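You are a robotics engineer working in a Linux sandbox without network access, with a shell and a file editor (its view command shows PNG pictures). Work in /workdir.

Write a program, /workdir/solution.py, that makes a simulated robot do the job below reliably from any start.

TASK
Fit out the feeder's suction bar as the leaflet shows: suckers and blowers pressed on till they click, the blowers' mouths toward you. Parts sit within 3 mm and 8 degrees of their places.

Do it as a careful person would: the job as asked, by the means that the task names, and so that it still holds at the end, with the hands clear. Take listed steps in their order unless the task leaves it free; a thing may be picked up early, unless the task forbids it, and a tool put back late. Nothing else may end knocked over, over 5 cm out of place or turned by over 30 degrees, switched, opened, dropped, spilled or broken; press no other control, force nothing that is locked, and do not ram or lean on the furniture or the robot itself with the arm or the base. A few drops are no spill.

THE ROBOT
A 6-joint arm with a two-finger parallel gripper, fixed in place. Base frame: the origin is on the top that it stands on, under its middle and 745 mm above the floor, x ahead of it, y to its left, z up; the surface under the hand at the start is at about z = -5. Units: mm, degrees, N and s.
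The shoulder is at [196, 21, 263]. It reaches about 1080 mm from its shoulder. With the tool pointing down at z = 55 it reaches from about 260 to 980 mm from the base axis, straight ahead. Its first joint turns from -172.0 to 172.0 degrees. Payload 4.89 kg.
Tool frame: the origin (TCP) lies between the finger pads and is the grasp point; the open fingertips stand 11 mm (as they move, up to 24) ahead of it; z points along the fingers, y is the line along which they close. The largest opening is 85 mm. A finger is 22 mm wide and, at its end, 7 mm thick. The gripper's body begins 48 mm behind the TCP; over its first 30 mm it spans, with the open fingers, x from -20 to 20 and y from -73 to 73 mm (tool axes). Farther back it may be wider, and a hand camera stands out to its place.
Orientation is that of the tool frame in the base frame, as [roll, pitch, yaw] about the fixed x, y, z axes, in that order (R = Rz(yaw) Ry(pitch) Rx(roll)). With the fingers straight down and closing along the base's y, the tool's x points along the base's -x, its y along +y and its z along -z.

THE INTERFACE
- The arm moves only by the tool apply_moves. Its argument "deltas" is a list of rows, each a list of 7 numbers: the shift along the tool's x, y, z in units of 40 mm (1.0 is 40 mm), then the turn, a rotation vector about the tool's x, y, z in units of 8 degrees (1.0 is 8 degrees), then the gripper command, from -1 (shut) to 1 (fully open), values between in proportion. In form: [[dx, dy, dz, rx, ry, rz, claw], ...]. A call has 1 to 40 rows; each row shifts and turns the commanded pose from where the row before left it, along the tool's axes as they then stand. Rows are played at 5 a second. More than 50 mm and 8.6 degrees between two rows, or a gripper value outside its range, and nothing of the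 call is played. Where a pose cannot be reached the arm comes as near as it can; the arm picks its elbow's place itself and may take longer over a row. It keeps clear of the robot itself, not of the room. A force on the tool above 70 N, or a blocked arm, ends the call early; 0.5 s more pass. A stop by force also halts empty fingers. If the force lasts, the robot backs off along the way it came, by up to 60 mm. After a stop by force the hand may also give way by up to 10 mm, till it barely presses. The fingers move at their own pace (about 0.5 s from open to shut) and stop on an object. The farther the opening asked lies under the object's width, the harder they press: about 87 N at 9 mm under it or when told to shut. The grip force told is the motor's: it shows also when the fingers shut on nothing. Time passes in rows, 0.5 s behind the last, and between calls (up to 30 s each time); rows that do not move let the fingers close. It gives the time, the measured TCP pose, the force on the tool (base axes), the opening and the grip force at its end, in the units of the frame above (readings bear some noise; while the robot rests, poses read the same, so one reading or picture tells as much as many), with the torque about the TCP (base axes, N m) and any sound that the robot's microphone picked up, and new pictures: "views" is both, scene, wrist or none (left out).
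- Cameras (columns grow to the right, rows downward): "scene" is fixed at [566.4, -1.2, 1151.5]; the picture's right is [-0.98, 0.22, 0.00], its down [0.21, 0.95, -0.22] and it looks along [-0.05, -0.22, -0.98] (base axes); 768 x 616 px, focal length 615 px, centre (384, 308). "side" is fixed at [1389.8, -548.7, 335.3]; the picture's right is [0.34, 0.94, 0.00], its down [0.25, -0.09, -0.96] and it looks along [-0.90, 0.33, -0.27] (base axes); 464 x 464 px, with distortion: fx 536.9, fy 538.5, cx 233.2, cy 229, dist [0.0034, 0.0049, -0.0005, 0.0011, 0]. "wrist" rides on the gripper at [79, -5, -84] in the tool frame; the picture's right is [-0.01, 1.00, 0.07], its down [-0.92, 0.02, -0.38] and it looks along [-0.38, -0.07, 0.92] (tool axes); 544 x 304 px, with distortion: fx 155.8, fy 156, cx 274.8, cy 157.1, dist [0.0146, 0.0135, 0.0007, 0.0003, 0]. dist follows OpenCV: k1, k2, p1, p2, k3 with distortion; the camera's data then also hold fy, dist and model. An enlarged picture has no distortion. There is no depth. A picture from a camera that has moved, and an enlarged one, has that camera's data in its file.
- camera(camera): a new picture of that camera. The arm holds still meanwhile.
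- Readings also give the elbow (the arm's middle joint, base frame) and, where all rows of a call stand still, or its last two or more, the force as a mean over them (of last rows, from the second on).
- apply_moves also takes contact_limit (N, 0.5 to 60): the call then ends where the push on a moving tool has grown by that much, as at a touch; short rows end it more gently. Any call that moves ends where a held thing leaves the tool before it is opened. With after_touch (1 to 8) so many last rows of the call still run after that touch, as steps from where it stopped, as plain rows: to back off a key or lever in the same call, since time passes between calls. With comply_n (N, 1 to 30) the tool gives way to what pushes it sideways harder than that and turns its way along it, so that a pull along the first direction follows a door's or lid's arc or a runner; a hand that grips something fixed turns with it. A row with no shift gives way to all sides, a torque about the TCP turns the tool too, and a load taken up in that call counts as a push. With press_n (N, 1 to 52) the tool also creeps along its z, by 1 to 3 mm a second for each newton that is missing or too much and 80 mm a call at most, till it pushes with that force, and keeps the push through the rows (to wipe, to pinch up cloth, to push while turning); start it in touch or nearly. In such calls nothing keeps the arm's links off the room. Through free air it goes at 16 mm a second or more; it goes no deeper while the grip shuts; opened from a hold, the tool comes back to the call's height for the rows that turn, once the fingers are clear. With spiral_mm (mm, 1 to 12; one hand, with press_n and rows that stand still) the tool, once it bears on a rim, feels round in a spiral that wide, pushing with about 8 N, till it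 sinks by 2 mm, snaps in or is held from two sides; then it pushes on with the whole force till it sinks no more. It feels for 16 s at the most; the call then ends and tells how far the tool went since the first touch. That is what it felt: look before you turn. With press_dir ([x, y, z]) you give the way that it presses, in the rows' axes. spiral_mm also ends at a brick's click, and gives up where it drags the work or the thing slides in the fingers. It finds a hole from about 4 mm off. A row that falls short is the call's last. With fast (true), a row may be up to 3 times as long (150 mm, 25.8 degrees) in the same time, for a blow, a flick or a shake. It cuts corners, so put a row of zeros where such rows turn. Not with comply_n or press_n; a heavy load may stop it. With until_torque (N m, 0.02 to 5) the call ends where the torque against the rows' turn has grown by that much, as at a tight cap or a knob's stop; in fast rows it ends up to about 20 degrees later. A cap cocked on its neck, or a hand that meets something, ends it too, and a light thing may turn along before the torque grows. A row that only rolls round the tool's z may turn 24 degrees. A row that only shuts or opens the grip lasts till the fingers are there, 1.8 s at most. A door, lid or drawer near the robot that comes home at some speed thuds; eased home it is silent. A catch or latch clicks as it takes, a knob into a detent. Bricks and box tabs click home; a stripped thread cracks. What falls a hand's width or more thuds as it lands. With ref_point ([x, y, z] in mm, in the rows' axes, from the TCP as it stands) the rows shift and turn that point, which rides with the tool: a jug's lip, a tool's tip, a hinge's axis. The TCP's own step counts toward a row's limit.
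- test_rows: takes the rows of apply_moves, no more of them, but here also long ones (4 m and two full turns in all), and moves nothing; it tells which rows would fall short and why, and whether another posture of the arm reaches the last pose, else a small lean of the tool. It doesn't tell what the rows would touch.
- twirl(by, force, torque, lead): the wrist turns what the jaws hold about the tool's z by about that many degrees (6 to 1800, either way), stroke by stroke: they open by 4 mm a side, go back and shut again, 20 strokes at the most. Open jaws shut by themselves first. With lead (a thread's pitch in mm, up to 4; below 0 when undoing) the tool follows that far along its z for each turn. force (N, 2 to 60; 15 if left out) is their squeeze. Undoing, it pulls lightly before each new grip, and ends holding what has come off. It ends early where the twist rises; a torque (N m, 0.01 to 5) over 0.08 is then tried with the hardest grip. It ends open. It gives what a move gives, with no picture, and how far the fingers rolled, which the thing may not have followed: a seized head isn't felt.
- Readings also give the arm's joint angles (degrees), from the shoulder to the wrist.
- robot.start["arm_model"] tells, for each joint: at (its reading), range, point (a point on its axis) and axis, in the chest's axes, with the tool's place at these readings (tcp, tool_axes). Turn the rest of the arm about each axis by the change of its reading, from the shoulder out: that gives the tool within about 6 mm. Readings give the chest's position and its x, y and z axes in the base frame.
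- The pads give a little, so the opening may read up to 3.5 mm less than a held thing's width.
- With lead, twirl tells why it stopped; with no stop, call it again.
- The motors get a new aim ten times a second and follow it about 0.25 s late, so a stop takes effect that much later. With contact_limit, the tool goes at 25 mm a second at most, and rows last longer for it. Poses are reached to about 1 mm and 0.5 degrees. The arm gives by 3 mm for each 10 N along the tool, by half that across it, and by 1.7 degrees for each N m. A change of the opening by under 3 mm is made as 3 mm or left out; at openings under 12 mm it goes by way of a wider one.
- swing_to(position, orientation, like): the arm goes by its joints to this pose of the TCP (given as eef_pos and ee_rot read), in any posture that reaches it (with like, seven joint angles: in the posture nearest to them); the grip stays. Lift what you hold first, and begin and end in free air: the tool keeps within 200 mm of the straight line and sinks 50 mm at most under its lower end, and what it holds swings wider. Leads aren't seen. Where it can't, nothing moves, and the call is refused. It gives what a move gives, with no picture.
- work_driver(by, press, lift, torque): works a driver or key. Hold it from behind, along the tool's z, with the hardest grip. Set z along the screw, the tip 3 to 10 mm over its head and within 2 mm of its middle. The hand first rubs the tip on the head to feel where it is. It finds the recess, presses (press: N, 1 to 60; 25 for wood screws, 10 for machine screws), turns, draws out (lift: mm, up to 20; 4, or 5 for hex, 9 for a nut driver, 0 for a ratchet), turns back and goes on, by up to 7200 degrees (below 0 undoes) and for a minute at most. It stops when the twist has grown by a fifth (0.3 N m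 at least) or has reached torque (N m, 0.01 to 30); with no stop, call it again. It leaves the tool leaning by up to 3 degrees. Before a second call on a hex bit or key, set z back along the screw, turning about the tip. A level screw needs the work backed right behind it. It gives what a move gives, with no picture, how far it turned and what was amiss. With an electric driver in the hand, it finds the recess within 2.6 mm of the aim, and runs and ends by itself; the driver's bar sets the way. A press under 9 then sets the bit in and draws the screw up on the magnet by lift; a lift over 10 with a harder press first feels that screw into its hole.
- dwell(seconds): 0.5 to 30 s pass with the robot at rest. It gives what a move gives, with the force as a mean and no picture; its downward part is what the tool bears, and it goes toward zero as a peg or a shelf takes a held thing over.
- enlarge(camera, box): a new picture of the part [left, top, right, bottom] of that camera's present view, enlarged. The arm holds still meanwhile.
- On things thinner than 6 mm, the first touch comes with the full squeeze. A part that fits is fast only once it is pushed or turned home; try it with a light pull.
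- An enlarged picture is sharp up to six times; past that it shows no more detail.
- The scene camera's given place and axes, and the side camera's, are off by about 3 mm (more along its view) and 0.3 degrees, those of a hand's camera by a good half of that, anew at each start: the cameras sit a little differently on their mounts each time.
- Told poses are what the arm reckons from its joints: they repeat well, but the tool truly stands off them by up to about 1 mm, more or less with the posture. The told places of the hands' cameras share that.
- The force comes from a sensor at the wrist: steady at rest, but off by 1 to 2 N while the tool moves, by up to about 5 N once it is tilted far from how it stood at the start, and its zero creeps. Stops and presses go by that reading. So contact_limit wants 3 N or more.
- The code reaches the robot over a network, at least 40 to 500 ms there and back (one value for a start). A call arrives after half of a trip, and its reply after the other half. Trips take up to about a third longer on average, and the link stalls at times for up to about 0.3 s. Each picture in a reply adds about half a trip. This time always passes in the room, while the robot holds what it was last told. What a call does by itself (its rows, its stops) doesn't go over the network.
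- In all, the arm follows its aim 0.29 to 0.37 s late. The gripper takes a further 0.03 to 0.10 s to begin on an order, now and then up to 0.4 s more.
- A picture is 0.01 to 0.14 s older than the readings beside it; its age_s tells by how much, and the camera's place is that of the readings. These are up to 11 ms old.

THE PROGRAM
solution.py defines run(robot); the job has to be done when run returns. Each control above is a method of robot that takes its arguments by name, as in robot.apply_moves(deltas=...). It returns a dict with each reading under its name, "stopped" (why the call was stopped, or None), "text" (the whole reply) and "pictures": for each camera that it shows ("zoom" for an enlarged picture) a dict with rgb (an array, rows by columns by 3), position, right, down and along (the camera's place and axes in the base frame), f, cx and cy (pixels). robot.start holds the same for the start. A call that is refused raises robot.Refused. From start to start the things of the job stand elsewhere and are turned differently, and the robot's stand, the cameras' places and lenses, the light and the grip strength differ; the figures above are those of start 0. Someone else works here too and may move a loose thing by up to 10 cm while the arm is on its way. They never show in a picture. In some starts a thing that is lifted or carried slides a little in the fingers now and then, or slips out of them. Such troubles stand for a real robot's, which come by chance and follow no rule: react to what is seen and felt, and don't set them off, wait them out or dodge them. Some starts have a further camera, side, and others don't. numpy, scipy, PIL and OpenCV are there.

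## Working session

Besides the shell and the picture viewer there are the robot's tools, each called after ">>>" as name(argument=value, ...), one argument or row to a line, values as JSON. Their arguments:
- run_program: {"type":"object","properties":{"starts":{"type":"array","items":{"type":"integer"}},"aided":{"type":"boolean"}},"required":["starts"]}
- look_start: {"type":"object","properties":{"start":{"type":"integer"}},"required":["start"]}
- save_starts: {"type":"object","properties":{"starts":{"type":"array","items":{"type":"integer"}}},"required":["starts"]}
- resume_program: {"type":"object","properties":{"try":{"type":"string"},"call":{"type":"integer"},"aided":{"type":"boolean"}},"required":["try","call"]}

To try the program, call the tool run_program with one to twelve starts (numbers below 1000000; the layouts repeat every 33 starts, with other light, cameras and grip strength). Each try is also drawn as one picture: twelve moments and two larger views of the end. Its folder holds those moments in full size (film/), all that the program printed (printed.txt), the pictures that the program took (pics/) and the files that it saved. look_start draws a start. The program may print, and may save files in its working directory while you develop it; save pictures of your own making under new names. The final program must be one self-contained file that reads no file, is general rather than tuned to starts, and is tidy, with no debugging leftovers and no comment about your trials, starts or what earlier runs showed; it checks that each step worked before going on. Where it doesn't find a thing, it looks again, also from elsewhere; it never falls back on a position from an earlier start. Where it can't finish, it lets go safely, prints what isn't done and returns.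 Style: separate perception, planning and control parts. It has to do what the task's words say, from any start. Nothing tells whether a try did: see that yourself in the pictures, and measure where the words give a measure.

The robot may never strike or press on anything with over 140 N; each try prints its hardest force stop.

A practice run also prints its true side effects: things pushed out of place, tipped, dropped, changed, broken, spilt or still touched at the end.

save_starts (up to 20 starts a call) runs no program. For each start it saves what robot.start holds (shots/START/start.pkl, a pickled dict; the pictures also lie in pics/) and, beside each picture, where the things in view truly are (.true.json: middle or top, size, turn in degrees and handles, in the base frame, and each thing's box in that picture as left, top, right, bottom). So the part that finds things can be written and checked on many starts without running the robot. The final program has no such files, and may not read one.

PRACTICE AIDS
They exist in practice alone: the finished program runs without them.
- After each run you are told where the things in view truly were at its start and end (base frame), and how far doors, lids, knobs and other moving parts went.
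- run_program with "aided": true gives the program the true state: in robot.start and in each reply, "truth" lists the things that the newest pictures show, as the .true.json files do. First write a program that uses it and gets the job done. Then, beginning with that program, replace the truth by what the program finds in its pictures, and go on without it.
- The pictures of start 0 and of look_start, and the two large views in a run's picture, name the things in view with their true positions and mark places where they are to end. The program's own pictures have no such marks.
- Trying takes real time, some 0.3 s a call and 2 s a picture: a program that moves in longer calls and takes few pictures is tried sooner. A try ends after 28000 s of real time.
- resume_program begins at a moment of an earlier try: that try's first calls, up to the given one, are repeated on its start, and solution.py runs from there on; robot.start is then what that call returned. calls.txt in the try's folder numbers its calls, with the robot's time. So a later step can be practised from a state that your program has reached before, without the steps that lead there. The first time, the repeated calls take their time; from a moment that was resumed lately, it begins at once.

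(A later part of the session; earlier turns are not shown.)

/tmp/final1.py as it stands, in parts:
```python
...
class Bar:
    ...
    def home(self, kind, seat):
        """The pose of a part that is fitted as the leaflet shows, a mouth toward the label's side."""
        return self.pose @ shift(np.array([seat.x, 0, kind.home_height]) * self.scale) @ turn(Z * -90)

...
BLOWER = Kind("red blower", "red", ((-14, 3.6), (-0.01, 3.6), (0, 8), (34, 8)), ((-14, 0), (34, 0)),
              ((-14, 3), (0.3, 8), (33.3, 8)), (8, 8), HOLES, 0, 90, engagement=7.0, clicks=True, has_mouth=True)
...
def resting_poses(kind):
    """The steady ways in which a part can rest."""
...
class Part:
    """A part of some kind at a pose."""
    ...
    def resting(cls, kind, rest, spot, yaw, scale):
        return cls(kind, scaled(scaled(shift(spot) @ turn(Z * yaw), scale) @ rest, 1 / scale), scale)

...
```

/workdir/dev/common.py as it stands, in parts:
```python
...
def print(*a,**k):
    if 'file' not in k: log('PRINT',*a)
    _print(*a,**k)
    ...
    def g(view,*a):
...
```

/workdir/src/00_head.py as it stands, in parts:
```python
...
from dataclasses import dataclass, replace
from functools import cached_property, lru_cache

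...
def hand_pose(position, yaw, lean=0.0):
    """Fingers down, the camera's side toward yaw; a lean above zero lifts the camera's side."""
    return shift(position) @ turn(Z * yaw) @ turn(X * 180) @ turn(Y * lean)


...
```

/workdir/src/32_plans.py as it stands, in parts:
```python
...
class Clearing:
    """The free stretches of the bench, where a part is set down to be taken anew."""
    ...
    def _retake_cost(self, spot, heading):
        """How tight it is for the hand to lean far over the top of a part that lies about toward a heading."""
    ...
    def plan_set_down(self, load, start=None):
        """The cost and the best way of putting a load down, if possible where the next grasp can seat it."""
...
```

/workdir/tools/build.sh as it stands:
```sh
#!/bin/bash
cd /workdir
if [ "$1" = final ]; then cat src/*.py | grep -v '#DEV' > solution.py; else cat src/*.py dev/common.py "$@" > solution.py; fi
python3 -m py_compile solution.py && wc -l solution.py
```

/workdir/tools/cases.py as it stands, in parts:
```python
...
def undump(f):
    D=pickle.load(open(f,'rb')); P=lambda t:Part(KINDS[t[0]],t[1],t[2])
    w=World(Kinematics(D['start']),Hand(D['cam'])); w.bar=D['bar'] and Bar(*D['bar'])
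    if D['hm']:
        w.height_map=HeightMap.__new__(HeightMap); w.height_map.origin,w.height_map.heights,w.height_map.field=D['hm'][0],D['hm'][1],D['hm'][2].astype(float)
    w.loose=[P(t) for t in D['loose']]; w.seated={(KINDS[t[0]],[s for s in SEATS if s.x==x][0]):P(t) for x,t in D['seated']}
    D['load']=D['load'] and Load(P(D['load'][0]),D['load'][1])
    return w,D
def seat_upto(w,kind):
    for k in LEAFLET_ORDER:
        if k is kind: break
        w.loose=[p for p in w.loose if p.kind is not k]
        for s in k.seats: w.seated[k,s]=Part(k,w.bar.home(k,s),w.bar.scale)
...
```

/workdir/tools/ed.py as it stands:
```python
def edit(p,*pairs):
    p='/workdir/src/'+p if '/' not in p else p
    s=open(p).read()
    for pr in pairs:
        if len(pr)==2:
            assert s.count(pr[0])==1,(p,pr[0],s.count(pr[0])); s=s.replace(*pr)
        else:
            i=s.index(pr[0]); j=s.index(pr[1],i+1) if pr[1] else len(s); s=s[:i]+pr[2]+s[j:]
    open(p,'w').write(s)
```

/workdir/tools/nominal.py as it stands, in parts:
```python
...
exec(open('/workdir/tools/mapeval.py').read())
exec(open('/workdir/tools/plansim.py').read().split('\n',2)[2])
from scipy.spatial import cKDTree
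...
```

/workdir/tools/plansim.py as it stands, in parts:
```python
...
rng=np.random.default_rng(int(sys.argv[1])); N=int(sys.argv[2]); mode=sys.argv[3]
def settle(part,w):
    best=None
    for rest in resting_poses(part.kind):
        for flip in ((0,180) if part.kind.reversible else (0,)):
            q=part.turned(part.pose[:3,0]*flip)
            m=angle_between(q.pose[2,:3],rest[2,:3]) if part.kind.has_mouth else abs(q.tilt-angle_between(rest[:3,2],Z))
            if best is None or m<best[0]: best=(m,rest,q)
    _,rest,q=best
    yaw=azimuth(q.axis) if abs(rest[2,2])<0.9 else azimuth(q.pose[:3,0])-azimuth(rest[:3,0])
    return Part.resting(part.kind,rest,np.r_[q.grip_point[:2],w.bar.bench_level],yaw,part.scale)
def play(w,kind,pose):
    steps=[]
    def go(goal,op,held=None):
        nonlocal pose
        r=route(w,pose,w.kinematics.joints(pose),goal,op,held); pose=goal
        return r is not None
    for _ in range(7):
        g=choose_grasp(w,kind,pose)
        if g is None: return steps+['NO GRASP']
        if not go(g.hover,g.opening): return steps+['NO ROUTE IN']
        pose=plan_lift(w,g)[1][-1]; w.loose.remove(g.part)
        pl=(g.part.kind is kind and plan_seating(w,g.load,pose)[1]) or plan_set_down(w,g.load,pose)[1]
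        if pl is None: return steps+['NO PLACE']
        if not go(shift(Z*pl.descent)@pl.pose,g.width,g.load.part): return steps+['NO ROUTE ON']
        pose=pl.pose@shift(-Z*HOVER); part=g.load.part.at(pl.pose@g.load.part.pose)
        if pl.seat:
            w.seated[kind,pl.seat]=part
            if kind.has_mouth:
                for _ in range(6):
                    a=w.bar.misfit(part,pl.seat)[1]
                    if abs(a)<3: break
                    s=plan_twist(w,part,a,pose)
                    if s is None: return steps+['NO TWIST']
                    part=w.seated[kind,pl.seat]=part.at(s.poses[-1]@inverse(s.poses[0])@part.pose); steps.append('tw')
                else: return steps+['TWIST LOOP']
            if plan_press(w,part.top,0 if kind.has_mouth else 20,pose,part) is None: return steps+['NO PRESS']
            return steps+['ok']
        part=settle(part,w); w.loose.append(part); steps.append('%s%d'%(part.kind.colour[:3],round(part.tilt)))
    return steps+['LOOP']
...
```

```bash
cd /workdir && sed -i 's/from functools import cached_property, lru_cache/from functools import cached_property, lru_cache, partial/' src/00_head.py && python3 - <<'E'
exec(open('/workdir/tools/ed.py').read())
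edit('/workdir/tools/plansim.py',
("or plan_set_down(w,g.load,pose)[1]","or Clearing(w).plan_set_down(g.load,pose)[1]"),
("    steps=[]\n","    steps=[]; w.tried=[]\n"),
("w.loose.append(part); steps","w.loose.append(part); w.tried.append(part.middle); steps"),
("np.r_[q.grip_point[:2],w.bar.bench_level],yaw,","np.r_[q.grip_point[:2]+rng.normal(0,2,2),w.bar.bench_level],yaw+rng.normal(0,2),"))
E
cat tools/mapeval.py | head -30; cat tools/ld.py
cat > /tmp/r26.py <<'E'
import sys,json; sys.argv=['x','0','0','red']
exec(open('tools/plansim.py').read().split("if __name__")[0])
for c,yaw in (((242,213),205),((365,315),180),((365,315),90),((526,10),137)):
  w,D=undump('/tmp/d259/dump1.pkl')
  kind=BLOWER; seat_upto(w,kind); w.loose=[]
  s=min(kind.seats,key=lambda s:np.linalg.norm(w.bar.home(kind,s)[:2,3]-(625,152))); w.seated[kind,s]=Part(kind,w.bar.home(kind,s),w.bar.scale)
  if yaw==205:
    C=Clearing(w); t=time.time()
    for cost,spot in C.spots: print('%3d'%cost,spot[:2].round(),' '.join('  .' if v==np.inf else '%3d'%v for v in [C._retake_cost(spot,h) for h in C.HEADINGS]))
    print(time.time()-t)
  p=Part.resting(kind,resting_poses(kind)[0],np.r_[c,w.bar.bench_level],yaw,w.bar.scale); w.loose=[p]
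  t=time.time(); r=play(w,kind,hand_pose(np.r_[640,240,150],90)); print(r,np.round(w.tried),'%.0f s'%(time.time()-t),flush=True)
E
export OMP_NUM_THREADS=1; timeout 550 python3 /tmp/r26.py
```

```text
import sys,glob,re,time
exec(open('/workdir/tools/ld.py').read())
exec(open('/workdir/tools/cases.py').read())
np.set_printoptions(precision=0,suppress=True,linewidth=250)
POOL=pickle.load(open('/tmp/pool.pkl','rb'))
def shape(t):
    a,b,h=t['size']; n=t['name']
    ring=lambda rx,ry,zs:[(rx*np.cos(q),ry*np.sin(q),z) for z in zs for q in np.arange(0,6.2,0.785)]
    if n=='spray bottle': p=ring(8,8,range(10,260,20))+[(x,0,255) for x in range(-45,46,15)]
    elif 'bottle' in n: p=ring(a*.48,b*.48,np.arange(10,h*.66,20))+ring(15,15,[h*.8,h-3])
    elif 'can' in n or 'flask' in n: p=ring(a*.47,b*.47,np.linspace(10,h-3,6))
    elif 'carton' in n: p=[(x*a/2,y*b/2,z) for x in(-1,0,1) for y in(-1,0,1) for z in(10,h/2,h)]
    elif 'corner' in n: p=[(x*a/2,y*b/2,z) for x,y in CORNER for z in(10,h/2,h-3)]
    elif 'dabber' in n: p=ring(8,8,range(10,100,20))
    else: return None
    return apply(shift(np.array(t['centre'])-Z*h/2)@turn(Z*t['yaw']),np.array(p,float))
CORNER=[(-1,1),(0,1),(1,1),(1,0),(1,-1)]
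def dumps():
    for f in sorted(glob.glob('runs/*/dump1.pkl')):
        r,s=map(int,re.search(r'(\d+)_start(\d+)',f).groups())
        if r in(36,37,54,55,56) or r>56: yield f,s%33
def one(fl):
    f,l=fl
    w,D=undump(f)
    if 'views' not in D: return '',0,0
    views=[decv(v) for v in D['views']]; t0=time.process_time()
    h=w.height_map if 'old' in sys.argv else HeightMap(views,w.bar,w.parts(),w.kinematics.root)
    out=[]; bad=0
    for n,t in POOL.get(l,{}).items():
        p=shape(t)
import glob,sys,time,pickle
sys.path.insert(0,'/workdir/tools')
from u import load,rect
from mont import mont
for _f in sorted(glob.glob('/workdir/src/*.py')): exec(compile(open(_f).read(),_f,'exec'))
np.set_printoptions(precision=2,suppress=True,linewidth=170)
def draw(view,pts,up=2,col=(0,255,0),im=None,gain=1.0):
    if im is None: im=cv2.resize(np.clip(view.rgb[:,:,::-1]*gain,0,255).astype(np.uint8),None,fx=up,fy=up,interpolation=cv2.INTER_CUBIC)
    for u,v in (view.project(pts)+.5)*up-.5:
        if 0<=u<im.shape[1]-1 and 0<=v<im.shape[0]-1: im[int(round(v)),int(round(u))]=col
    return im
  4 [562.  30.]  88  83   .   .   .   .   .   .   .   .   .   .   .   .   .   .   .   .   .   .   .   .   .   .
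  6 [625. -17.]   .   4   0  88   .   .   .   .   .   .   .   .   .   .   .   .   .   .   .   .   .   .   .   .
  6 [550. -39.]   .   .   1  94   .   .   .   .   .   .   .   .   .   .   .   .   .   .   .   .   .   .   .   .
  6 [700.   5.]   .  80  80  23   .   .   .   .   .   .   .   .   .   .   .   .   .   .   .   .   .   .   .   .
  7 [363. 313.]  23   .   .   .   .   .   .   .   .   .   .   .   .   .   .   .   .   .   .   .   .   .   .  28
  8 [613. -86.]   .   .  31 120   .   . 166   .   .   .   .   .   .   .   .   .   .   .   .   .   .   .   .   .
  8 [775.  28.]   .   .   .   .   .   .  99   .   .   .   .   .   .   .   .   .   .   .   .   .   .   .   .   .
  8 [688. -64.]   .   .  85 102   .   .  80  85   .   .   .   .   .   .   .   .   .   .   .   .   .   .   .   .
  9 [763. -41.]   .   .   .  93   .   .  81  83  81 162   .   .   .   .   .   .   .   .   .   .   .   .   .   .
 10 [ 751. -110.]   .   .   . 126   . 120  47  80  69   .   .   .   .   .   .   .   .   .   .   .   .   .   .   .
 11 [611. 305.] 146   .   .   .   .   .   .   .   .   .   .   .   .   .   .   .   .   .   .   .   .  91   5  80
 13 [542. 317.]   .   .   .   .   .   .   .   .   .   .   .   .   .   .   .   .   .   .   .   .   .  89  14   0
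 14 [268. 579.]   .   .   .   .   .   .   .   .   .   .   .   .   .   .   .   .   .   .   .   .   .   .   .   .
 15 [680. 293.]   .   .   .   .   .   .   .   .   .   .   .   .   .   .   .   .   .   .   .   .   .  84 121   .
 15 [317. 251.]   .   .   .   .   .   .   .   .   .   .   .   .   .   .   .   .   .   .   .   .   .   .   .   .
 15 [193. 557.]   .   .   .   .   .   .   .   .   .   .   .   .   .   .   .   .   .   .   .   .   .   .   .   .
 21 [473. 330.]   .   .   .   .   .   .   .   .   .   .   .   .   .   .   .   .   .   .   .   .   .  80   0   0
 21 [ 538. -108.]   .   .   .   .   .   .   .   .   .   .   .   .   .   .   .   .   .   .   .   .   .   .   .   .
 22 [822.  90.]   .   .   .   .   .   .   . 121  87   .   .   .   .   .   .   .   .   .   .   .   .   .   .   .
 24 [ 675. -133.]   .   .   .   .   . 105  49   .   .   .   .   .   .   .   .   .   .   .   .   .   .   .   .   .
 26 [826. -88.]   .   .   .   .   .   .  51  80  80  48   .   .   .   .   .   .   .   .   .   .   .   .   .   .
 27 [838. -19.]   .   .   .   .   .   .  83  80  83   . 126   .   .   .   .   .   .   .   .   .   .   .   .   .
 28 [499.  76.]   .   .   .   .   .   .   .   .   .   .   .   .   .   .   .   .   .   .   .   .   .   .   .   .
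 30 [248. 263.]  80  73   .   .   .   .   .   .   .   .   .   .   .   .   .   .   .   .   .   .   .   .   .   .
 31 [305. 182.]   .   .   .   . 181   .   .   .   .   .   .   .   .   .   .   .   .   .   .   .   .   .   .   .
 34 [205. 626.]   .   .   .   .   .   .   .   .   .   .   .   .   .   .   .   .   .   .   .   .   .   .   .   .
 40 [290. 504.]   .   .   .   .   .   .   .   .   .   .   .   .   .   .   .   .   .   .   .   .   .   .   .   .
 42 [884.  44.]   .   .   .   .   .   .  98  78  81   .   .   .   .   .   .   .   .   .   .   .   .   .   .   .
 43 [ 813. -157.]   .   .   .   .   . 101  43  17   3   .   .   .   .   .   .   .   .   .   .   .   .   .   .   .
 45 [236. 194.]   .  81  80   .   .   .   .   .   .   .   .   .   .   .   .   .   .   .   .   .   .   .   .   .
 45 [469. -96.]   .   .   .   .   .   .   .   .   .   .   .   .   .   .   .   .   .   .   .   .   .   .   .   .
 45 [712.  74.]   .   .   .   .   .   .   .   .   .   .   .   .   .   .   .   .   .   .   .   .   .   .   .   .
 45 [736. 212.]   .   .   .   .   .   .   .   .   .   .  96   .   .   .   .   .   .   .   .   .   .   .   .   .
 45 [173. 240.]  49  13   .   .   .   .   .   .   .   .   .   .   .   .   .   .   .   .   .   .   .   .  85 105
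 47 [897. 113.]   .   .   .   .   .   .   .   . 117   .   .   .   . 109   .   .   .   .   .   .   .   .   .   .
 48 [564. 242.]   .  36   .   .   .   .   .   .   .   .   .   .   .   .   .   .   .   .   .   .   .   .   .   .
6.253313064575195
['red90', 'ok'] [[611. 305.   6.]] 23 s
['red90', 'ok'] [[611. 304.   6.]] 25 s
['red90', 'ok'] [[613. 307.   6.]] 23 s
['red62', 'ok'] [[759. -43.  16.]] 22 s
```

```bash
cd /workdir && tools/build.sh && python3 -m py_compile solution.py
```

```text
2466 solution.py
```

>>> run_program(
  starts=[351,352,353,354,355,356,357,358,359,361,362],
)

```text
start 351: the program ran to its end; ended at 722 s after 494 calls; force stops 1, the hardest at 79 N; side effects: none; picture: runs/062_start351/film.png
truly, at the start (base frame, mm): long brass sleeve middle [700.0, -147.0, 4.0], turned 30.0 degrees; short steel sleeve middle [141.0, -285.0, -1.0], turned 132.0 degrees; long brass sleeve middle [512.0, -184.0, 4.0], turned -54.0 degrees; short steel sleeve middle [289.0, -316.0, -1.0], turned -107.0 degrees; big black sucker middle [763.0, -317.0, 2.0], turned 56.0 degrees; small blue sucker middle [511.0, -381.0, 2.0], turned 160.0 degrees; red blower middle [474.0, -252.0, 0.0], turned -140.0 degrees; big black sucker middle [440.0, -373.0, 2.0], turned -22.0 degrees; small blue sucker middle [414.0, -177.0, 2.0], turned -173.0 degrees; red blower middle [314.0, -392.0, 0.0], turned 70.0 degrees; drilled block middle [212.0, -397.0, 0.0], turned 166.0 degrees; leaflet middle [405.0, -629.0, 134.0], turned 174.0 degrees
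truly, at the end (base frame, mm): long brass sleeve middle [613.0, -301.0, 47.0], turned 42.0 degrees; short steel sleeve middle [518.0, -297.0, 43.0], turned 177.0 degrees; long brass sleeve middle [377.0, -290.0, 47.0], turned -56.0 degrees; short steel sleeve middle [471.0, -295.0, 43.0], turned -92.0 degrees; big black sucker middle [613.0, -300.0, 70.0], turned 57.0 degrees; small blue sucker middle [518.0, -296.0, 61.0], turned 160.0 degrees; red blower middle [424.0, -285.0, 45.0], turned 178.0 degrees; big black sucker middle [377.0, -290.0, 70.0], turned -20.0 degrees; small blue sucker middle [471.0, -294.0, 61.0], turned -175.0 degrees; red blower middle [566.0, -291.0, 44.0], turned 178.0 degrees; leaflet middle [405.0, -629.0, 134.0], turned 174.0 degrees; fountain additive bottle middle [963.0, -293.0, 142.0], turned -25.0 degrees; drilled block middle [212.0, -397.0, 0.0], turned 166.0 degrees
long brass sleeve: it is not where it was seen
a long brass sleeve slipped out of the fingers
the suction bar is fitted out

start 352: the program ran to its end; ended at 746 s after 487 calls; force stops 0; side effects: none; picture: runs/062_start352/film.png
truly, at the start (base frame, mm): long brass sleeve middle [372.0, -398.0, 12.0], turned -14.0 degrees; short steel sleeve middle [201.0, -225.0, 7.0], turned -45.0 degrees; long brass sleeve middle [490.0, -693.0, 12.0], turned 65.0 degrees; short steel sleeve middle [179.0, -388.0, 7.0], turned 84.0 degrees; big black sucker middle [442.0, -593.0, 10.0], turned 178.0 degrees; small blue sucker middle [429.0, -417.0, 10.0], turned 121.0 degrees; red blower middle [377.0, -304.0, 8.0], turned 50.0 degrees; big black sucker middle [330.0, -609.0, 10.0], turned -176.0 degrees; small blue sucker middle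 [307.0, -267.0, 10.0], turned 18.0 degrees; red blower middle [206.0, -481.0, 8.0], turned 165.0 degrees; leaflet middle [126.0, -683.0, 139.0], turned 123.0 degrees; drilled block middle [138.0, -266.0, 8.0], turned 166.0 degrees
truly, at the end (base frame, mm): long brass sleeve middle [410.0, -519.0, 57.0], turned -11.0 degrees; short steel sleeve middle [351.0, -439.0, 52.0], turned -28.0 degrees; long brass sleeve middle [262.0, -319.0, 57.0], turned 60.0 degrees; short steel sleeve middle [321.0, -399.0, 52.0], turned 100.0 degrees; big black sucker middle [410.0, -519.0, 82.0], turned 178.0 degrees; small blue sucker middle [351.0, -438.0, 72.0], turned 136.0 degrees; red blower middle [386.0, -473.0, 55.0], turned 125.0 degrees; big black sucker middle [262.0, -318.0, 82.0], turned -176.0 degrees; small blue sucker middle [321.0, -398.0, 72.0], turned 17.0 degrees; red blower middle [298.0, -353.0, 54.0], turned 128.0 degrees; drilled block middle [138.0, -266.0, 8.0], turned 166.0 degrees; leaflet middle [126.0, -683.0, 139.0], turned 123.0 degrees
a red blower slipped out of the fingers
the suction bar is fitted out

start 353: the program ran to its end; ended at 902 s after 581 calls; force stops 0; side effects: none; picture: runs/062_start353/film.png
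truly, at the start (base frame, mm): long brass sleeve middle [256.0, 366.0, 7.0], turned 81.0 degrees; short steel sleeve middle [137.0, 628.0, 2.0], turned 73.0 degrees; long brass sleeve middle [381.0, 380.0, 7.0], turned -98.0 degrees; short steel sleeve middle [341.0, 841.0, 2.0], turned 29.0 degrees; big black sucker middle [382.0, 494.0, 5.0], turned 63.0 degrees; small blue sucker middle [195.0, 568.0, 5.0], turned -112.0 degrees; red blower middle [194.0, 834.0, 3.0], turned -86.0 degrees; big black sucker middle [178.0, 680.0, 5.0], turned 163.0 degrees; small blue sucker middle [293.0, 711.0, 5.0], turned -107.0 degrees; red blower middle [408.0, 210.0, 3.0], turned -38.0 degrees; leaflet middle [-75.0, 433.0, 127.0], turned 91.0 degrees
truly, at the end (base frame, mm): long brass sleeve middle [247.0, 409.0, 52.0], turned 81.0 degrees; short steel sleeve middle [241.0, 554.0, 47.0], turned 59.0 degrees; long brass sleeve middle [237.0, 652.0, 52.0], turned -83.0 degrees; short steel sleeve middle [242.0, 506.0, 47.0], turned 14.0 degrees; big black sucker middle [247.0, 409.0, 75.0], turned 63.0 degrees; small blue sucker middle [243.0, 506.0, 65.0], turned -157.0 degrees; red blower middle [247.0, 603.0, 49.0], turned 94.0 degrees; big black sucker middle [237.0, 651.0, 75.0], turned 164.0 degrees; small blue sucker middle [241.0, 554.0, 65.0], turned -106.0 degrees; red blower middle [253.0, 457.0, 49.0], turned 93.0 degrees; drilled block middle [159.0, 773.0, 14.0], turned 151.0 degrees; leaflet middle [-75.0, 433.0, 127.0], turned 91.0 degrees
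the suction bar is fitted out

start 354: the program ran to its end; ended at 838 s after 518 calls; force stops 0; side effects: none; picture: runs/062_start354/film.png
truly, at the start (base frame, mm): long brass sleeve middle [411.0, -365.0, 9.0], turned -45.0 degrees; short steel sleeve middle [550.0, 36.0, 4.0], turned 4.0 degrees; long brass sleeve middle [761.0, 20.0, 9.0], turned 114.0 degrees; short steel sleeve middle [897.0, 143.0, 4.0], turned 136.0 degrees; big black sucker middle [741.0, -171.0, 7.0], turned 65.0 degrees; small blue sucker middle [665.0, -226.0, 7.0], turned 119.0 degrees; red blower middle [591.0, -31.0, 5.0], turned -4.0 degrees; big black sucker middle [776.0, 69.0, 7.0], turned 91.0 degrees; small blue sucker middle [795.0, -217.0, 7.0], turned -23.0 degrees; red blower middle [415.0, 0.0, 5.0], turned -122.0 degrees; leaflet middle [563.0, 203.0, 133.0], turned 8.0 degrees; drilled block middle [841.0, -34.0, 15.0], turned -3.0 degrees
truly, at the end (base frame, mm): long brass sleeve middle [463.0, -148.0, 52.0], turned -15.0 degrees; short steel sleeve middle [604.0, -129.0, 48.0], turned -11.0 degrees; long brass sleeve middle [697.0, -116.0, 52.0], turned 83.0 degrees; short steel sleeve middle [557.0, -135.0, 48.0], turned 107.0 degrees; big black sucker middle [698.0, -116.0, 75.0], turned 66.0 degrees; small blue sucker middle [604.0, -129.0, 66.0], turned 118.0 degrees; red blower middle [652.0, -130.0, 50.0], turned 8.0 degrees; big black sucker middle [462.0, -148.0, 75.0], turned 62.0 degrees; small blue sucker middle [556.0, -135.0, 66.0], turned -112.0 degrees; red blower middle [510.0, -149.0, 50.0], turned 7.0 degrees; drilled block middle [841.0, -34.0, 15.0], turned -3.0 degrees; leaflet middle [563.0, 203.0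, 133.0], turned 8.0 degrees
the suction bar is fitted out

start 355: the program ran to its end; ended at 772 s after 458 calls; force stops 0; side effects: none; picture: runs/062_start355/film.png
truly, at the start (base frame, mm): long brass sleeve middle [759.0, -565.0, 11.0], turned 81.0 degrees; short steel sleeve middle [388.0, -356.0, 6.0], turned -24.0 degrees; long brass sleeve middle [332.0, -346.0, 11.0], turned 78.0 degrees; short steel sleeve middle [189.0, -57.0, 6.0], turned -36.0 degrees; big black sucker middle [354.0, -467.0, 9.0], turned -163.0 degrees; small blue sucker middle [425.0, 7.0, 9.0], turned 174.0 degrees; red blower middle [495.0, -186.0, 7.0], turned 58.0 degrees; big black sucker middle [503.0, -623.0, 9.0], turned 108.0 degrees; small blue sucker middle [434.0, -95.0, 9.0], turned -32.0 degrees; red blower middle [239.0, -235.0, 7.0], turned -20.0 degrees; spray powder carton middle [693.0, -316.0, 99.0], turned 6.0 degrees; drier bottle middle [391.0, 163.0, 109.0], turned 29.0 degrees
truly, at the end (base frame, mm): long brass sleeve middle [513.0, -441.0, 55.0], turned -85.0 degrees; short steel sleeve middle [421.0, -331.0, 50.0], turned -25.0 degrees; long brass sleeve middle [359.0, -258.0, 55.0], turned 80.0 degrees; short steel sleeve middle [452.0, -368.0, 50.0], turned -65.0 degrees; big black sucker middle [513.0, -441.0, 78.0], turned -133.0 degrees; small blue sucker middle [452.0, -368.0, 69.0], turned 69.0 degrees; red blower middle [488.0, -399.0, 52.0], turned 130.0 degrees; big black sucker middle [360.0, -258.0, 78.0], turned 123.0 degrees; small blue sucker middle [421.0, -331.0, 69.0], turned -62.0 degrees; red blower middle [396.0, -289.0, 52.0], turned 130.0 degrees; leaflet middle [200.0, -553.0, 140.0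], turned 131.0 degrees; spray powder carton middle [693.0, -316.0, 99.0], turned 6.0 degrees; drilled block middle [149.0, -226.0, 7.0], turned 164.0 degrees
the suction bar is fitted out

start 356: the program ran to its end; ended at 1154 s after 676 calls; force stops 0; side effects: none; picture: runs/062_start356/film.png
truly, at the start (base frame, mm): long brass sleeve middle [393.0, 282.0, 11.0], turned -26.0 degrees; short steel sleeve middle [584.0, 265.0, 6.0], turned 73.0 degrees; long brass sleeve middle [636.0, 329.0, 11.0], turned 23.0 degrees; short steel sleeve middle [798.0, -7.0, 6.0], turned 105.0 degrees; big black sucker middle [326.0, 267.0, 9.0], turned -36.0 degrees; small blue sucker middle [735.0, 215.0, 9.0], turned -1.0 degrees; red blower middle [251.0, 208.0, 7.0], turned 114.0 degrees; big black sucker middle [588.0, 223.0, 9.0], turned 177.0 degrees; small blue sucker middle [858.0, -41.0, 9.0], turned 13.0 degrees; red blower middle [527.0, 7.0, 7.0], turned 43.0 degrees; tall can with yellow ink middle [365.0, -21.0, 74.0], turned 60.0 degrees
truly, at the end (base frame, mm): long brass sleeve middle [430.0, 195.0, 57.0], turned 5.0 degrees; short steel sleeve middle [528.0, 177.0, 52.0], turned 126.0 degrees; long brass sleeve middle [676.0, 152.0, 57.0], turned -5.0 degrees; short steel sleeve middle [577.0, 168.0, 52.0], turned 121.0 degrees; big black sucker middle [430.0, 195.0, 81.0], turned -25.0 degrees; small blue sucker middle [578.0, 169.0, 71.0], turned -2.0 degrees; red blower middle [625.0, 152.0, 54.0], turned -10.0 degrees; big black sucker middle [676.0, 151.0, 81.0], turned 164.0 degrees; small blue sucker middle [528.0, 178.0, 71.0], turned -16.0 degrees; red blower middle [478.0, 178.0, 55.0], turned -11.0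 degrees; leaflet middle [622.0, 509.0, 140.0], turned -6.0 degrees; drilled block middle [857.0, 252.0, 7.0], turned 16.0 degrees; tall can with yellow ink middle [365.0, -21.0, 74.0], turned 60.0 degrees
a short steel sleeve slipped out of the fingers
a big black sucker slipped out of the fingers
big black sucker: the fingers did not get hold of it
big black sucker: the fingers did not get hold of it
big black sucker: the fingers did not get hold of it
big black sucker: the fingers did not get hold of it
big black sucker: the fingers did not get hold of it
the suction bar is fitted out

start 357: the program ran to its end; ended at 839 s after 442 calls; force stops 0; side effects: none; picture: runs/062_start357/film.png
truly, at the start (base frame, mm): long brass sleeve middle [484.0, -327.0, 8.0], turned 140.0 degrees; short steel sleeve middle [265.0, -315.0, 3.0], turned 0.0 degrees; long brass sleeve middle [326.0, -306.0, 8.0], turned 34.0 degrees; short steel sleeve middle [611.0, -396.0, 3.0], turned -140.0 degrees; big black sucker middle [474.0, -457.0, 6.0], turned 4.0 degrees; small blue sucker middle [272.0, -530.0, 6.0], turned 151.0 degrees; red blower middle [787.0, -397.0, 4.0], turned 111.0 degrees; big black sucker middle [294.0, -447.0, 6.0], turned 87.0 degrees; small blue sucker middle [781.0, -143.0, 6.0], turned 175.0 degrees; red blower middle [319.0, -227.0, 4.0], turned -25.0 degrees
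truly, at the end (base frame, mm): long brass sleeve middle [377.0, -281.0, 52.0], turned 140.0 degrees; short steel sleeve middle [471.0, -291.0, 47.0], turned 31.0 degrees; long brass sleeve middle [612.0, -304.0, 52.0], turned 70.0 degrees; short steel sleeve middle [518.0, -295.0, 47.0], turned -140.0 degrees; big black sucker middle [377.0, -281.0, 75.0], turned 2.0 degrees; small blue sucker middle [471.0, -291.0, 65.0], turned -163.0 degrees; red blower middle [424.0, -278.0, 49.0], turned 175.0 degrees; big black sucker middle [612.0, -305.0, 75.0], turned 117.0 degrees; small blue sucker middle [518.0, -295.0, 65.0], turned 145.0 degrees; red blower middle [566.0, -292.0, 49.0], turned 173.0 degrees; drilled block middle [196.0, -389.0, 4.0], turned 124.0 degrees; leaflet middle [555.0, -644.0, 127.0], turned 176.0 degrees
a long brass sleeve slipped out of the fingers
the suction bar is fitted out

start 358: the program ran to its end; ended at 1050 s after 538 calls; force stops 1, the hardest at 70 N; side effects: none; picture: runs/062_start358/film.png
truly, at the start (base frame, mm): long brass sleeve middle [729.0, -161.0, 4.0], turned 69.0 degrees; short steel sleeve middle [336.0, -113.0, -1.0], turned 92.0 degrees; long brass sleeve middle [915.0, -100.0, 4.0], turned -92.0 degrees; short steel sleeve middle [435.0, -47.0, -1.0], turned -126.0 degrees; big black sucker middle [448.0, -232.0, 2.0], turned 3.0 degrees; small blue sucker middle [585.0, -270.0, 2.0], turned -115.0 degrees; red blower middle [392.0, -361.0, 0.0], turned 38.0 degrees; big black sucker middle [968.0, 50.0, 2.0], turned 119.0 degrees; small blue sucker middle [823.0, -3.0, 2.0], turned 29.0 degrees; red blower middle [346.0, 73.0, 0.0], turned 134.0 degrees; spray powder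 carton middle [676.0, 158.0, 91.0], turned -74.0 degrees
truly, at the end (base frame, mm): long brass sleeve middle [700.0, -89.0, 49.0], turned 85.0 degrees; short steel sleeve middle [605.0, -110.0, 44.0], turned 122.0 degrees; long brass sleeve middle [459.0, -142.0, 49.0], turned -121.0 degrees; short steel sleeve middle [556.0, -121.0, 44.0], turned -125.0 degrees; big black sucker middle [460.0, -143.0, 73.0], turned 17.0 degrees; small blue sucker middle [556.0, -121.0, 63.0], turned -99.0 degrees; red blower middle [650.0, -92.0, 46.0], turned -166.0 degrees; big black sucker middle [700.0, -88.0, 73.0], turned 103.0 degrees; small blue sucker middle [604.0, -110.0, 63.0], turned 14.0 degrees; red blower middle [506.0, -124.0, 47.0], turned -168.0 degrees; drilled block middle [328.0, -263.0, 11.0], turned -156.0 degrees; leaflet middle [720.0, -442.0, 127.0], turned -164.0 degrees; spray powder carton middle [676.0, 158.0, 91.0], turned -74.0 degrees
red blower: stopped in row 1: the held thing left the tool; the commanded pose is now the measured one
a red blower slipped out of the fingers
the suction bar is fitted out

start 359: the program ran to its end; ended at 868 s after 572 calls; force stops 0; side effects: none; picture: runs/062_start359/film.png
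truly, at the start (base frame, mm): long brass sleeve middle [165.0, 358.0, 3.0], turned -54.0 degrees; short steel sleeve middle [-62.0, 715.0, -2.0], turned 71.0 degrees; long brass sleeve middle [82.0, 439.0, 3.0], turned -15.0 degrees; short steel sleeve middle [214.0, 605.0, -2.0], turned -152.0 degrees; big black sucker middle [224.0, 471.0, 1.0], turned 42.0 degrees; small blue sucker middle [288.0, 576.0, 1.0], turned 179.0 degrees; red blower middle [334.0, 649.0, -1.0], turned 95.0 degrees; big black sucker middle [219.0, 247.0, 1.0], turned 2.0 degrees; small blue sucker middle [170.0, 786.0, 1.0], turned -160.0 degrees; red blower middle [78.0, 561.0, -1.0], turned 169.0 degrees; leaflet middle [-194.0, 462.0, 125.0], turned 97.0 degrees
truly, at the end (base frame, mm): long brass sleeve middle [126.0, 671.0, 46.0], turned -40.0 degrees; short steel sleeve middle [137.0, 532.0, 41.0], turned 41.0 degrees; long brass sleeve middle [143.0, 440.0, 46.0], turned -43.0 degrees; short steel sleeve middle [133.0, 578.0, 41.0], turned -137.0 degrees; big black sucker middle [144.0, 439.0, 68.0], turned 41.0 degrees; small blue sucker middle [137.0, 532.0, 59.0], turned 178.0 degrees; red blower middle [148.0, 486.0, 43.0], turned 94.0 degrees; big black sucker middle [126.0, 671.0, 68.0], turned 50.0 degrees; small blue sucker middle [133.0, 578.0, 59.0], turned -160.0 degrees; red blower middle [137.0, 625.0, 43.0], turned 94.0 degrees; drilled block middle [13.0, 846.0, -1.0], turned -86.0 degrees; leaflet middle [-194.0, 462.0, 125.0], turned 97.0 degrees
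the suction bar is fitted out

start 361: the program ran to its end; ended at 925 s after 619 calls; force stops 0; side effects: none; picture: runs/062_start361/film.png
truly, at the start (base frame, mm): long brass sleeve middle [720.0, -502.0, 12.0], turned -146.0 degrees; short steel sleeve middle [709.0, -273.0, 7.0], turned 55.0 degrees; long brass sleeve middle [885.0, -447.0, 12.0], turned -165.0 degrees; short steel sleeve middle [387.0, -267.0, 7.0], turned -65.0 degrees; big black sucker middle [207.0, -454.0, 10.0], turned 89.0 degrees; small blue sucker middle [468.0, -248.0, 10.0], turned 86.0 degrees; red blower middle [178.0, -361.0, 8.0], turned -167.0 degrees; big black sucker middle [640.0, -514.0, 10.0], turned -149.0 degrees; small blue sucker middle [395.0, -468.0, 10.0], turned 92.0 degrees; red blower middle [58.0, -463.0, 8.0], turned 4.0 degrees; drilled block middle [269.0, -373.0, 8.0], turned 145.0 degrees
truly, at the end (base frame, mm): long brass sleeve middle [577.0, -381.0, 56.0], turned -161.0 degrees; short steel sleeve middle [483.0, -359.0, 51.0], turned 25.0 degrees; long brass sleeve middle [344.0, -324.0, 56.0], turned -16.0 degrees; short steel sleeve middle [437.0, -346.0, 51.0], turned -64.0 degrees; big black sucker middle [344.0, -324.0, 79.0], turned 106.0 degrees; small blue sucker middle [437.0, -347.0, 70.0], turned 69.0 degrees; red blower middle [532.0, -362.0, 53.0], turned 167.0 degrees; big black sucker middle [577.0, -381.0, 79.0], turned -151.0 degrees; small blue sucker middle [484.0, -358.0, 70.0], turned 107.0 degrees; red blower middle [392.0, -328.0, 53.0], turned 167.0 degrees; drilled block middle [269.0, -373.0, 8.0], turned 145.0 degrees; leaflet middle [439.0, -687.0, 133.0], turned 174.0 degrees
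the suction bar is fitted out

start 362: the program ran to its end; ended at 901 s after 551 calls; force stops 0; side effects: none; picture: runs/062_start362/film.png
truly, at the start (base frame, mm): long brass sleeve middle [386.0, -686.0, 11.0], turned -144.0 degrees; short steel sleeve middle [135.0, -265.0, 7.0], turned 157.0 degrees; long brass sleeve middle [377.0, -231.0, 11.0], turned 174.0 degrees; short steel sleeve middle [214.0, -273.0, 7.0], turned 104.0 degrees; big black sucker middle [303.0, -700.0, 10.0], turned -140.0 degrees; small blue sucker middle [286.0, -132.0, 10.0], turned -112.0 degrees; red blower middle [271.0, -611.0, 8.0], turned 84.0 degrees; big black sucker middle [204.0, -590.0, 10.0], turned 42.0 degrees; small blue sucker middle [387.0, -453.0, 10.0], turned 59.0 degrees; red blower middle [458.0, -535.0, 8.0], turned -86.0 degrees; leaflet middle [618.0, -347.0, 143.0], turned -91.0 degrees
truly, at the end (base frame, mm): long brass sleeve middle [325.0, -575.0, 55.0], turned -143.0 degrees; short steel sleeve middle [317.0, -481.0, 50.0], turned 173.0 degrees; long brass sleeve middle [305.0, -340.0, 55.0], turned 175.0 degrees; short steel sleeve middle [313.0, -434.0, 50.0], turned 104.0 degrees; big black sucker middle [304.0, -340.0, 78.0], turned -120.0 degrees; small blue sucker middle [313.0, -434.0, 68.0], turned 173.0 degrees; red blower middle [301.0, -388.0, 52.0], turned -84.0 degrees; big black sucker middle [325.0, -575.0, 78.0], turned 57.0 degrees; small blue sucker middle [317.0, -481.0, 68.0], turned 44.0 degrees; red blower middle [313.0, -529.0, 52.0], turned -83.0 degrees; drilled block middle [456.0, -748.0, 8.0], turned -86.0 degrees; leaflet middle [618.0, -347.0, 143.0], turned -91.0 degrees
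red blower: stopped in row 10: the held thing left the tool; the commanded pose is now the measured one
a red blower slipped out of the fingers
the suction bar is fitted out
```

```bash
cd /workdir && grep -n "" runs/062_start356/log.txt | sed -n '/black sucker slipped/,/deliver -\?125/p' | cut -c1-170 | head -80; grep -h END runs/062_*/log.txt
```

```text
133:  364 PRINT a big black sucker slipped out of the fingers
134:  364       fit041 black sup 0.00 (False, 180)
135:  364    lead scene black [235. 423.] merit 0.00 
136:  364       fit042 black sup 0.17 (True, 61)
137:  364    lead scene black [619. 185.] merit 0.17 
138:  364       fit043 black sup 0.18 (True, 60)
139:  364    lead scene black [499. 207.] merit 0.18 
140:  364       fit044 black sup 0.19 (True, 60)
141:  364    lead scene black [499. 209.] merit 0.19 
142:  364       fit045 black sup 0.54 (True, 59)
143:  364    lead wrist black [227. 239.] merit 0.54 
144:  364 fetch black [226.4 243.1  12.8] tilt 59 yaw 142 lean 46 w 33
145:  384       fit046 red sup 0.45 (True, 90)
146:  384       fit047 black sup 0.39 (True, 59)
147:  384    hover [225.9 243.4  12.8] moved [-0.5  0.3 -0. ] merit 0.39 
148:  398    grip 24.0 of 33.3, 0 N [1.6 0.4 0.3]
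149:  402 PRINT big black sucker: the fingers did not get hold of it
150:  402 fetch black [225.9 243.4  12.8] tilt 59 yaw 141 lean 46 w 33
151:  410       fit048 red sup 0.42 (True, 90)
152:  410       fit049 black sup 0.40 (True, 59)
153:  410    hover [233.  242.2  12.8] moved [ 7.1 -1.2  0. ] merit 0.40 
154:  410 fetch black [233.  242.2  12.8] tilt 59 yaw 164 lean 20 w 33
155:  422       fit050 red sup 0.41 (True, 90)
156:  422       fit051 black sup 0.35 (True, 60)
157:  422    hover [232.9 242.2  12.8] moved [-0.1 -0.   0. ] merit 0.35 
158:  437    grip 24.0 of 33.4, 0 N [0.4 0.3 0.9]
159:  441 PRINT big black sucker: the fingers did not get hold of it
160:  441 fetch black [232.9 242.2  12.8] tilt 60 yaw 163 lean 20 w 33
161:  451       fit052 red sup 0.46 (True, 90)
162:  451       fit053 black sup 0.40 (True, 58)
163:  451    hover [233.6 244.   12.8] moved [0.7 1.8 0. ] merit 0.40 
164:  451 fetch black [233.6 244.   12.8] tilt 58 yaw 152 lean 30 w 34
165:  466       fit054 red sup 0.43 (True, 90)
166:  466       fit055 black sup 0.36 (True, 59)
167:  466    hover [233.2 243.7  12.8] moved [-0.4 -0.2  0. ] merit 0.36 
168:  480    grip 24.0 of 33.5, 0 N [ 0.9  0.2 -0.3]
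169:  484 PRINT big black sucker: the fingers did not get hold of it
170:  484 fetch black [233.2 243.7  12.8] tilt 59 yaw 152 lean 30 w 33
171:  497       fit056 red sup 0.42 (True, 90)
172:  497       fit057 black sup 0.38 (True, 58)
173:  497    hover [236.4 247.6  12.8] moved [ 3.3  3.8 -0. ] merit 0.38 
174:  497 fetch black [236.4 247.6  12.8] tilt 58 yaw 148 lean 30 w 34
175:  510       fit058 red sup 0.39 (True, 90)
176:  510       fit059 black sup 0.37 (True, 58)
177:  510    hover [236.6 247.3  12.8] moved [ 0.2 -0.2 -0. ] merit 0.37 
178:  522    grip 24.4 of 33.6, 0 N [ 0.8 -0.3 -0.1]
179:  525 PRINT big black sucker: the fingers did not get hold of it
180:  525 fetch black [236.6 247.3  12.8] tilt 58 yaw 148 lean 30 w 34
181:  538       fit060 red sup 0.37 (True, 90)
182:  538       fit061 black sup 0.41 (True, 58)
183:  538    hover [241.4 251.6  12.8] moved [4.8 4.3 0. ] merit 0.41 
184:  538 fetch black [241.4 251.6  12.8] tilt 58 yaw 160 lean 30 w 34
185:  541       fit062 red sup 0.53 (True, 90)
186:  541       fit063 black sup 0.37 (True, 60)
187:  541    hover [241.3 251.6  12.8] moved [-0.1  0.   0. ] merit 0.37 
188:  551    grip 23.1 of 33.7, 0 N [ 1.   0.3 -0.4]
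189:  554 PRINT big black sucker: the fingers did not get hold of it
190:  554 fetch black [241.3 251.6  12.8] tilt 60 yaw -111 lean 10 w 36
191:  571       fit064 red sup 0.54 (True, 90)
192:  571       fit065 black sup 0.50 (True, 59)
193:  571    hover [245.9 253.8  12.8] moved [4.6 2.2 0. ] merit 0.50 
194:  580    grip 29.3 of 35.8, 5 N [-0.9  0.5  0.3]
195:  581 deliver BENCH yaw -5 lean 6 descent 45.0
196:  596       fit066 black sup 0.52 (True, 59)
197:  596    hover [363.7 313.8  12.8] moved [-0.3  0.8 -0.9] merit 0.52 
198:  596 fetch black [363.7 313.8  12.8] tilt 59 yaw 175 lean 58 w 36
199:  605       fit067 black sup 0.50 (True, 59)
200:  605    hover [363.5 313.1  12.8] moved [-0.2 -0.6 -0. ] merit 0.50 
201:  617    grip 30.8 of 35.8, 4 N [ 1.6  0.8 -0.3]
202:  618 deliver -125 yaw -180 lean -1 descent 34.0
  722 END clicks 6 rss (243, (-1, -1), (-1, -1))
  745 END clicks 6 rss (238, (-1, -1), (-1, -1))
  902 END clicks 6 rss (245, (-1, -1), (-1, -1))
  838 END clicks 6 rss (239, (-1, -1), (-1, -1))
  772 END clicks 6 rss (241, (-1, -1), (-1, -1))
 1154 END clicks 6 rss (239, (-1, -1), (-1, -1))
  838 END clicks 6 rss (257, (-1, -1), (-1, -1))
 1050 END clicks 6 rss (247, (-1, -1), (-1, -1))
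  868 END clicks 6 rss (252, (-1, -1), (-1, -1))
  925 END clicks 6 rss (242, (-1, -1), (-1, -1))
  901 END clicks 6 rss (247, (-1, -1), (-1, -1))
```

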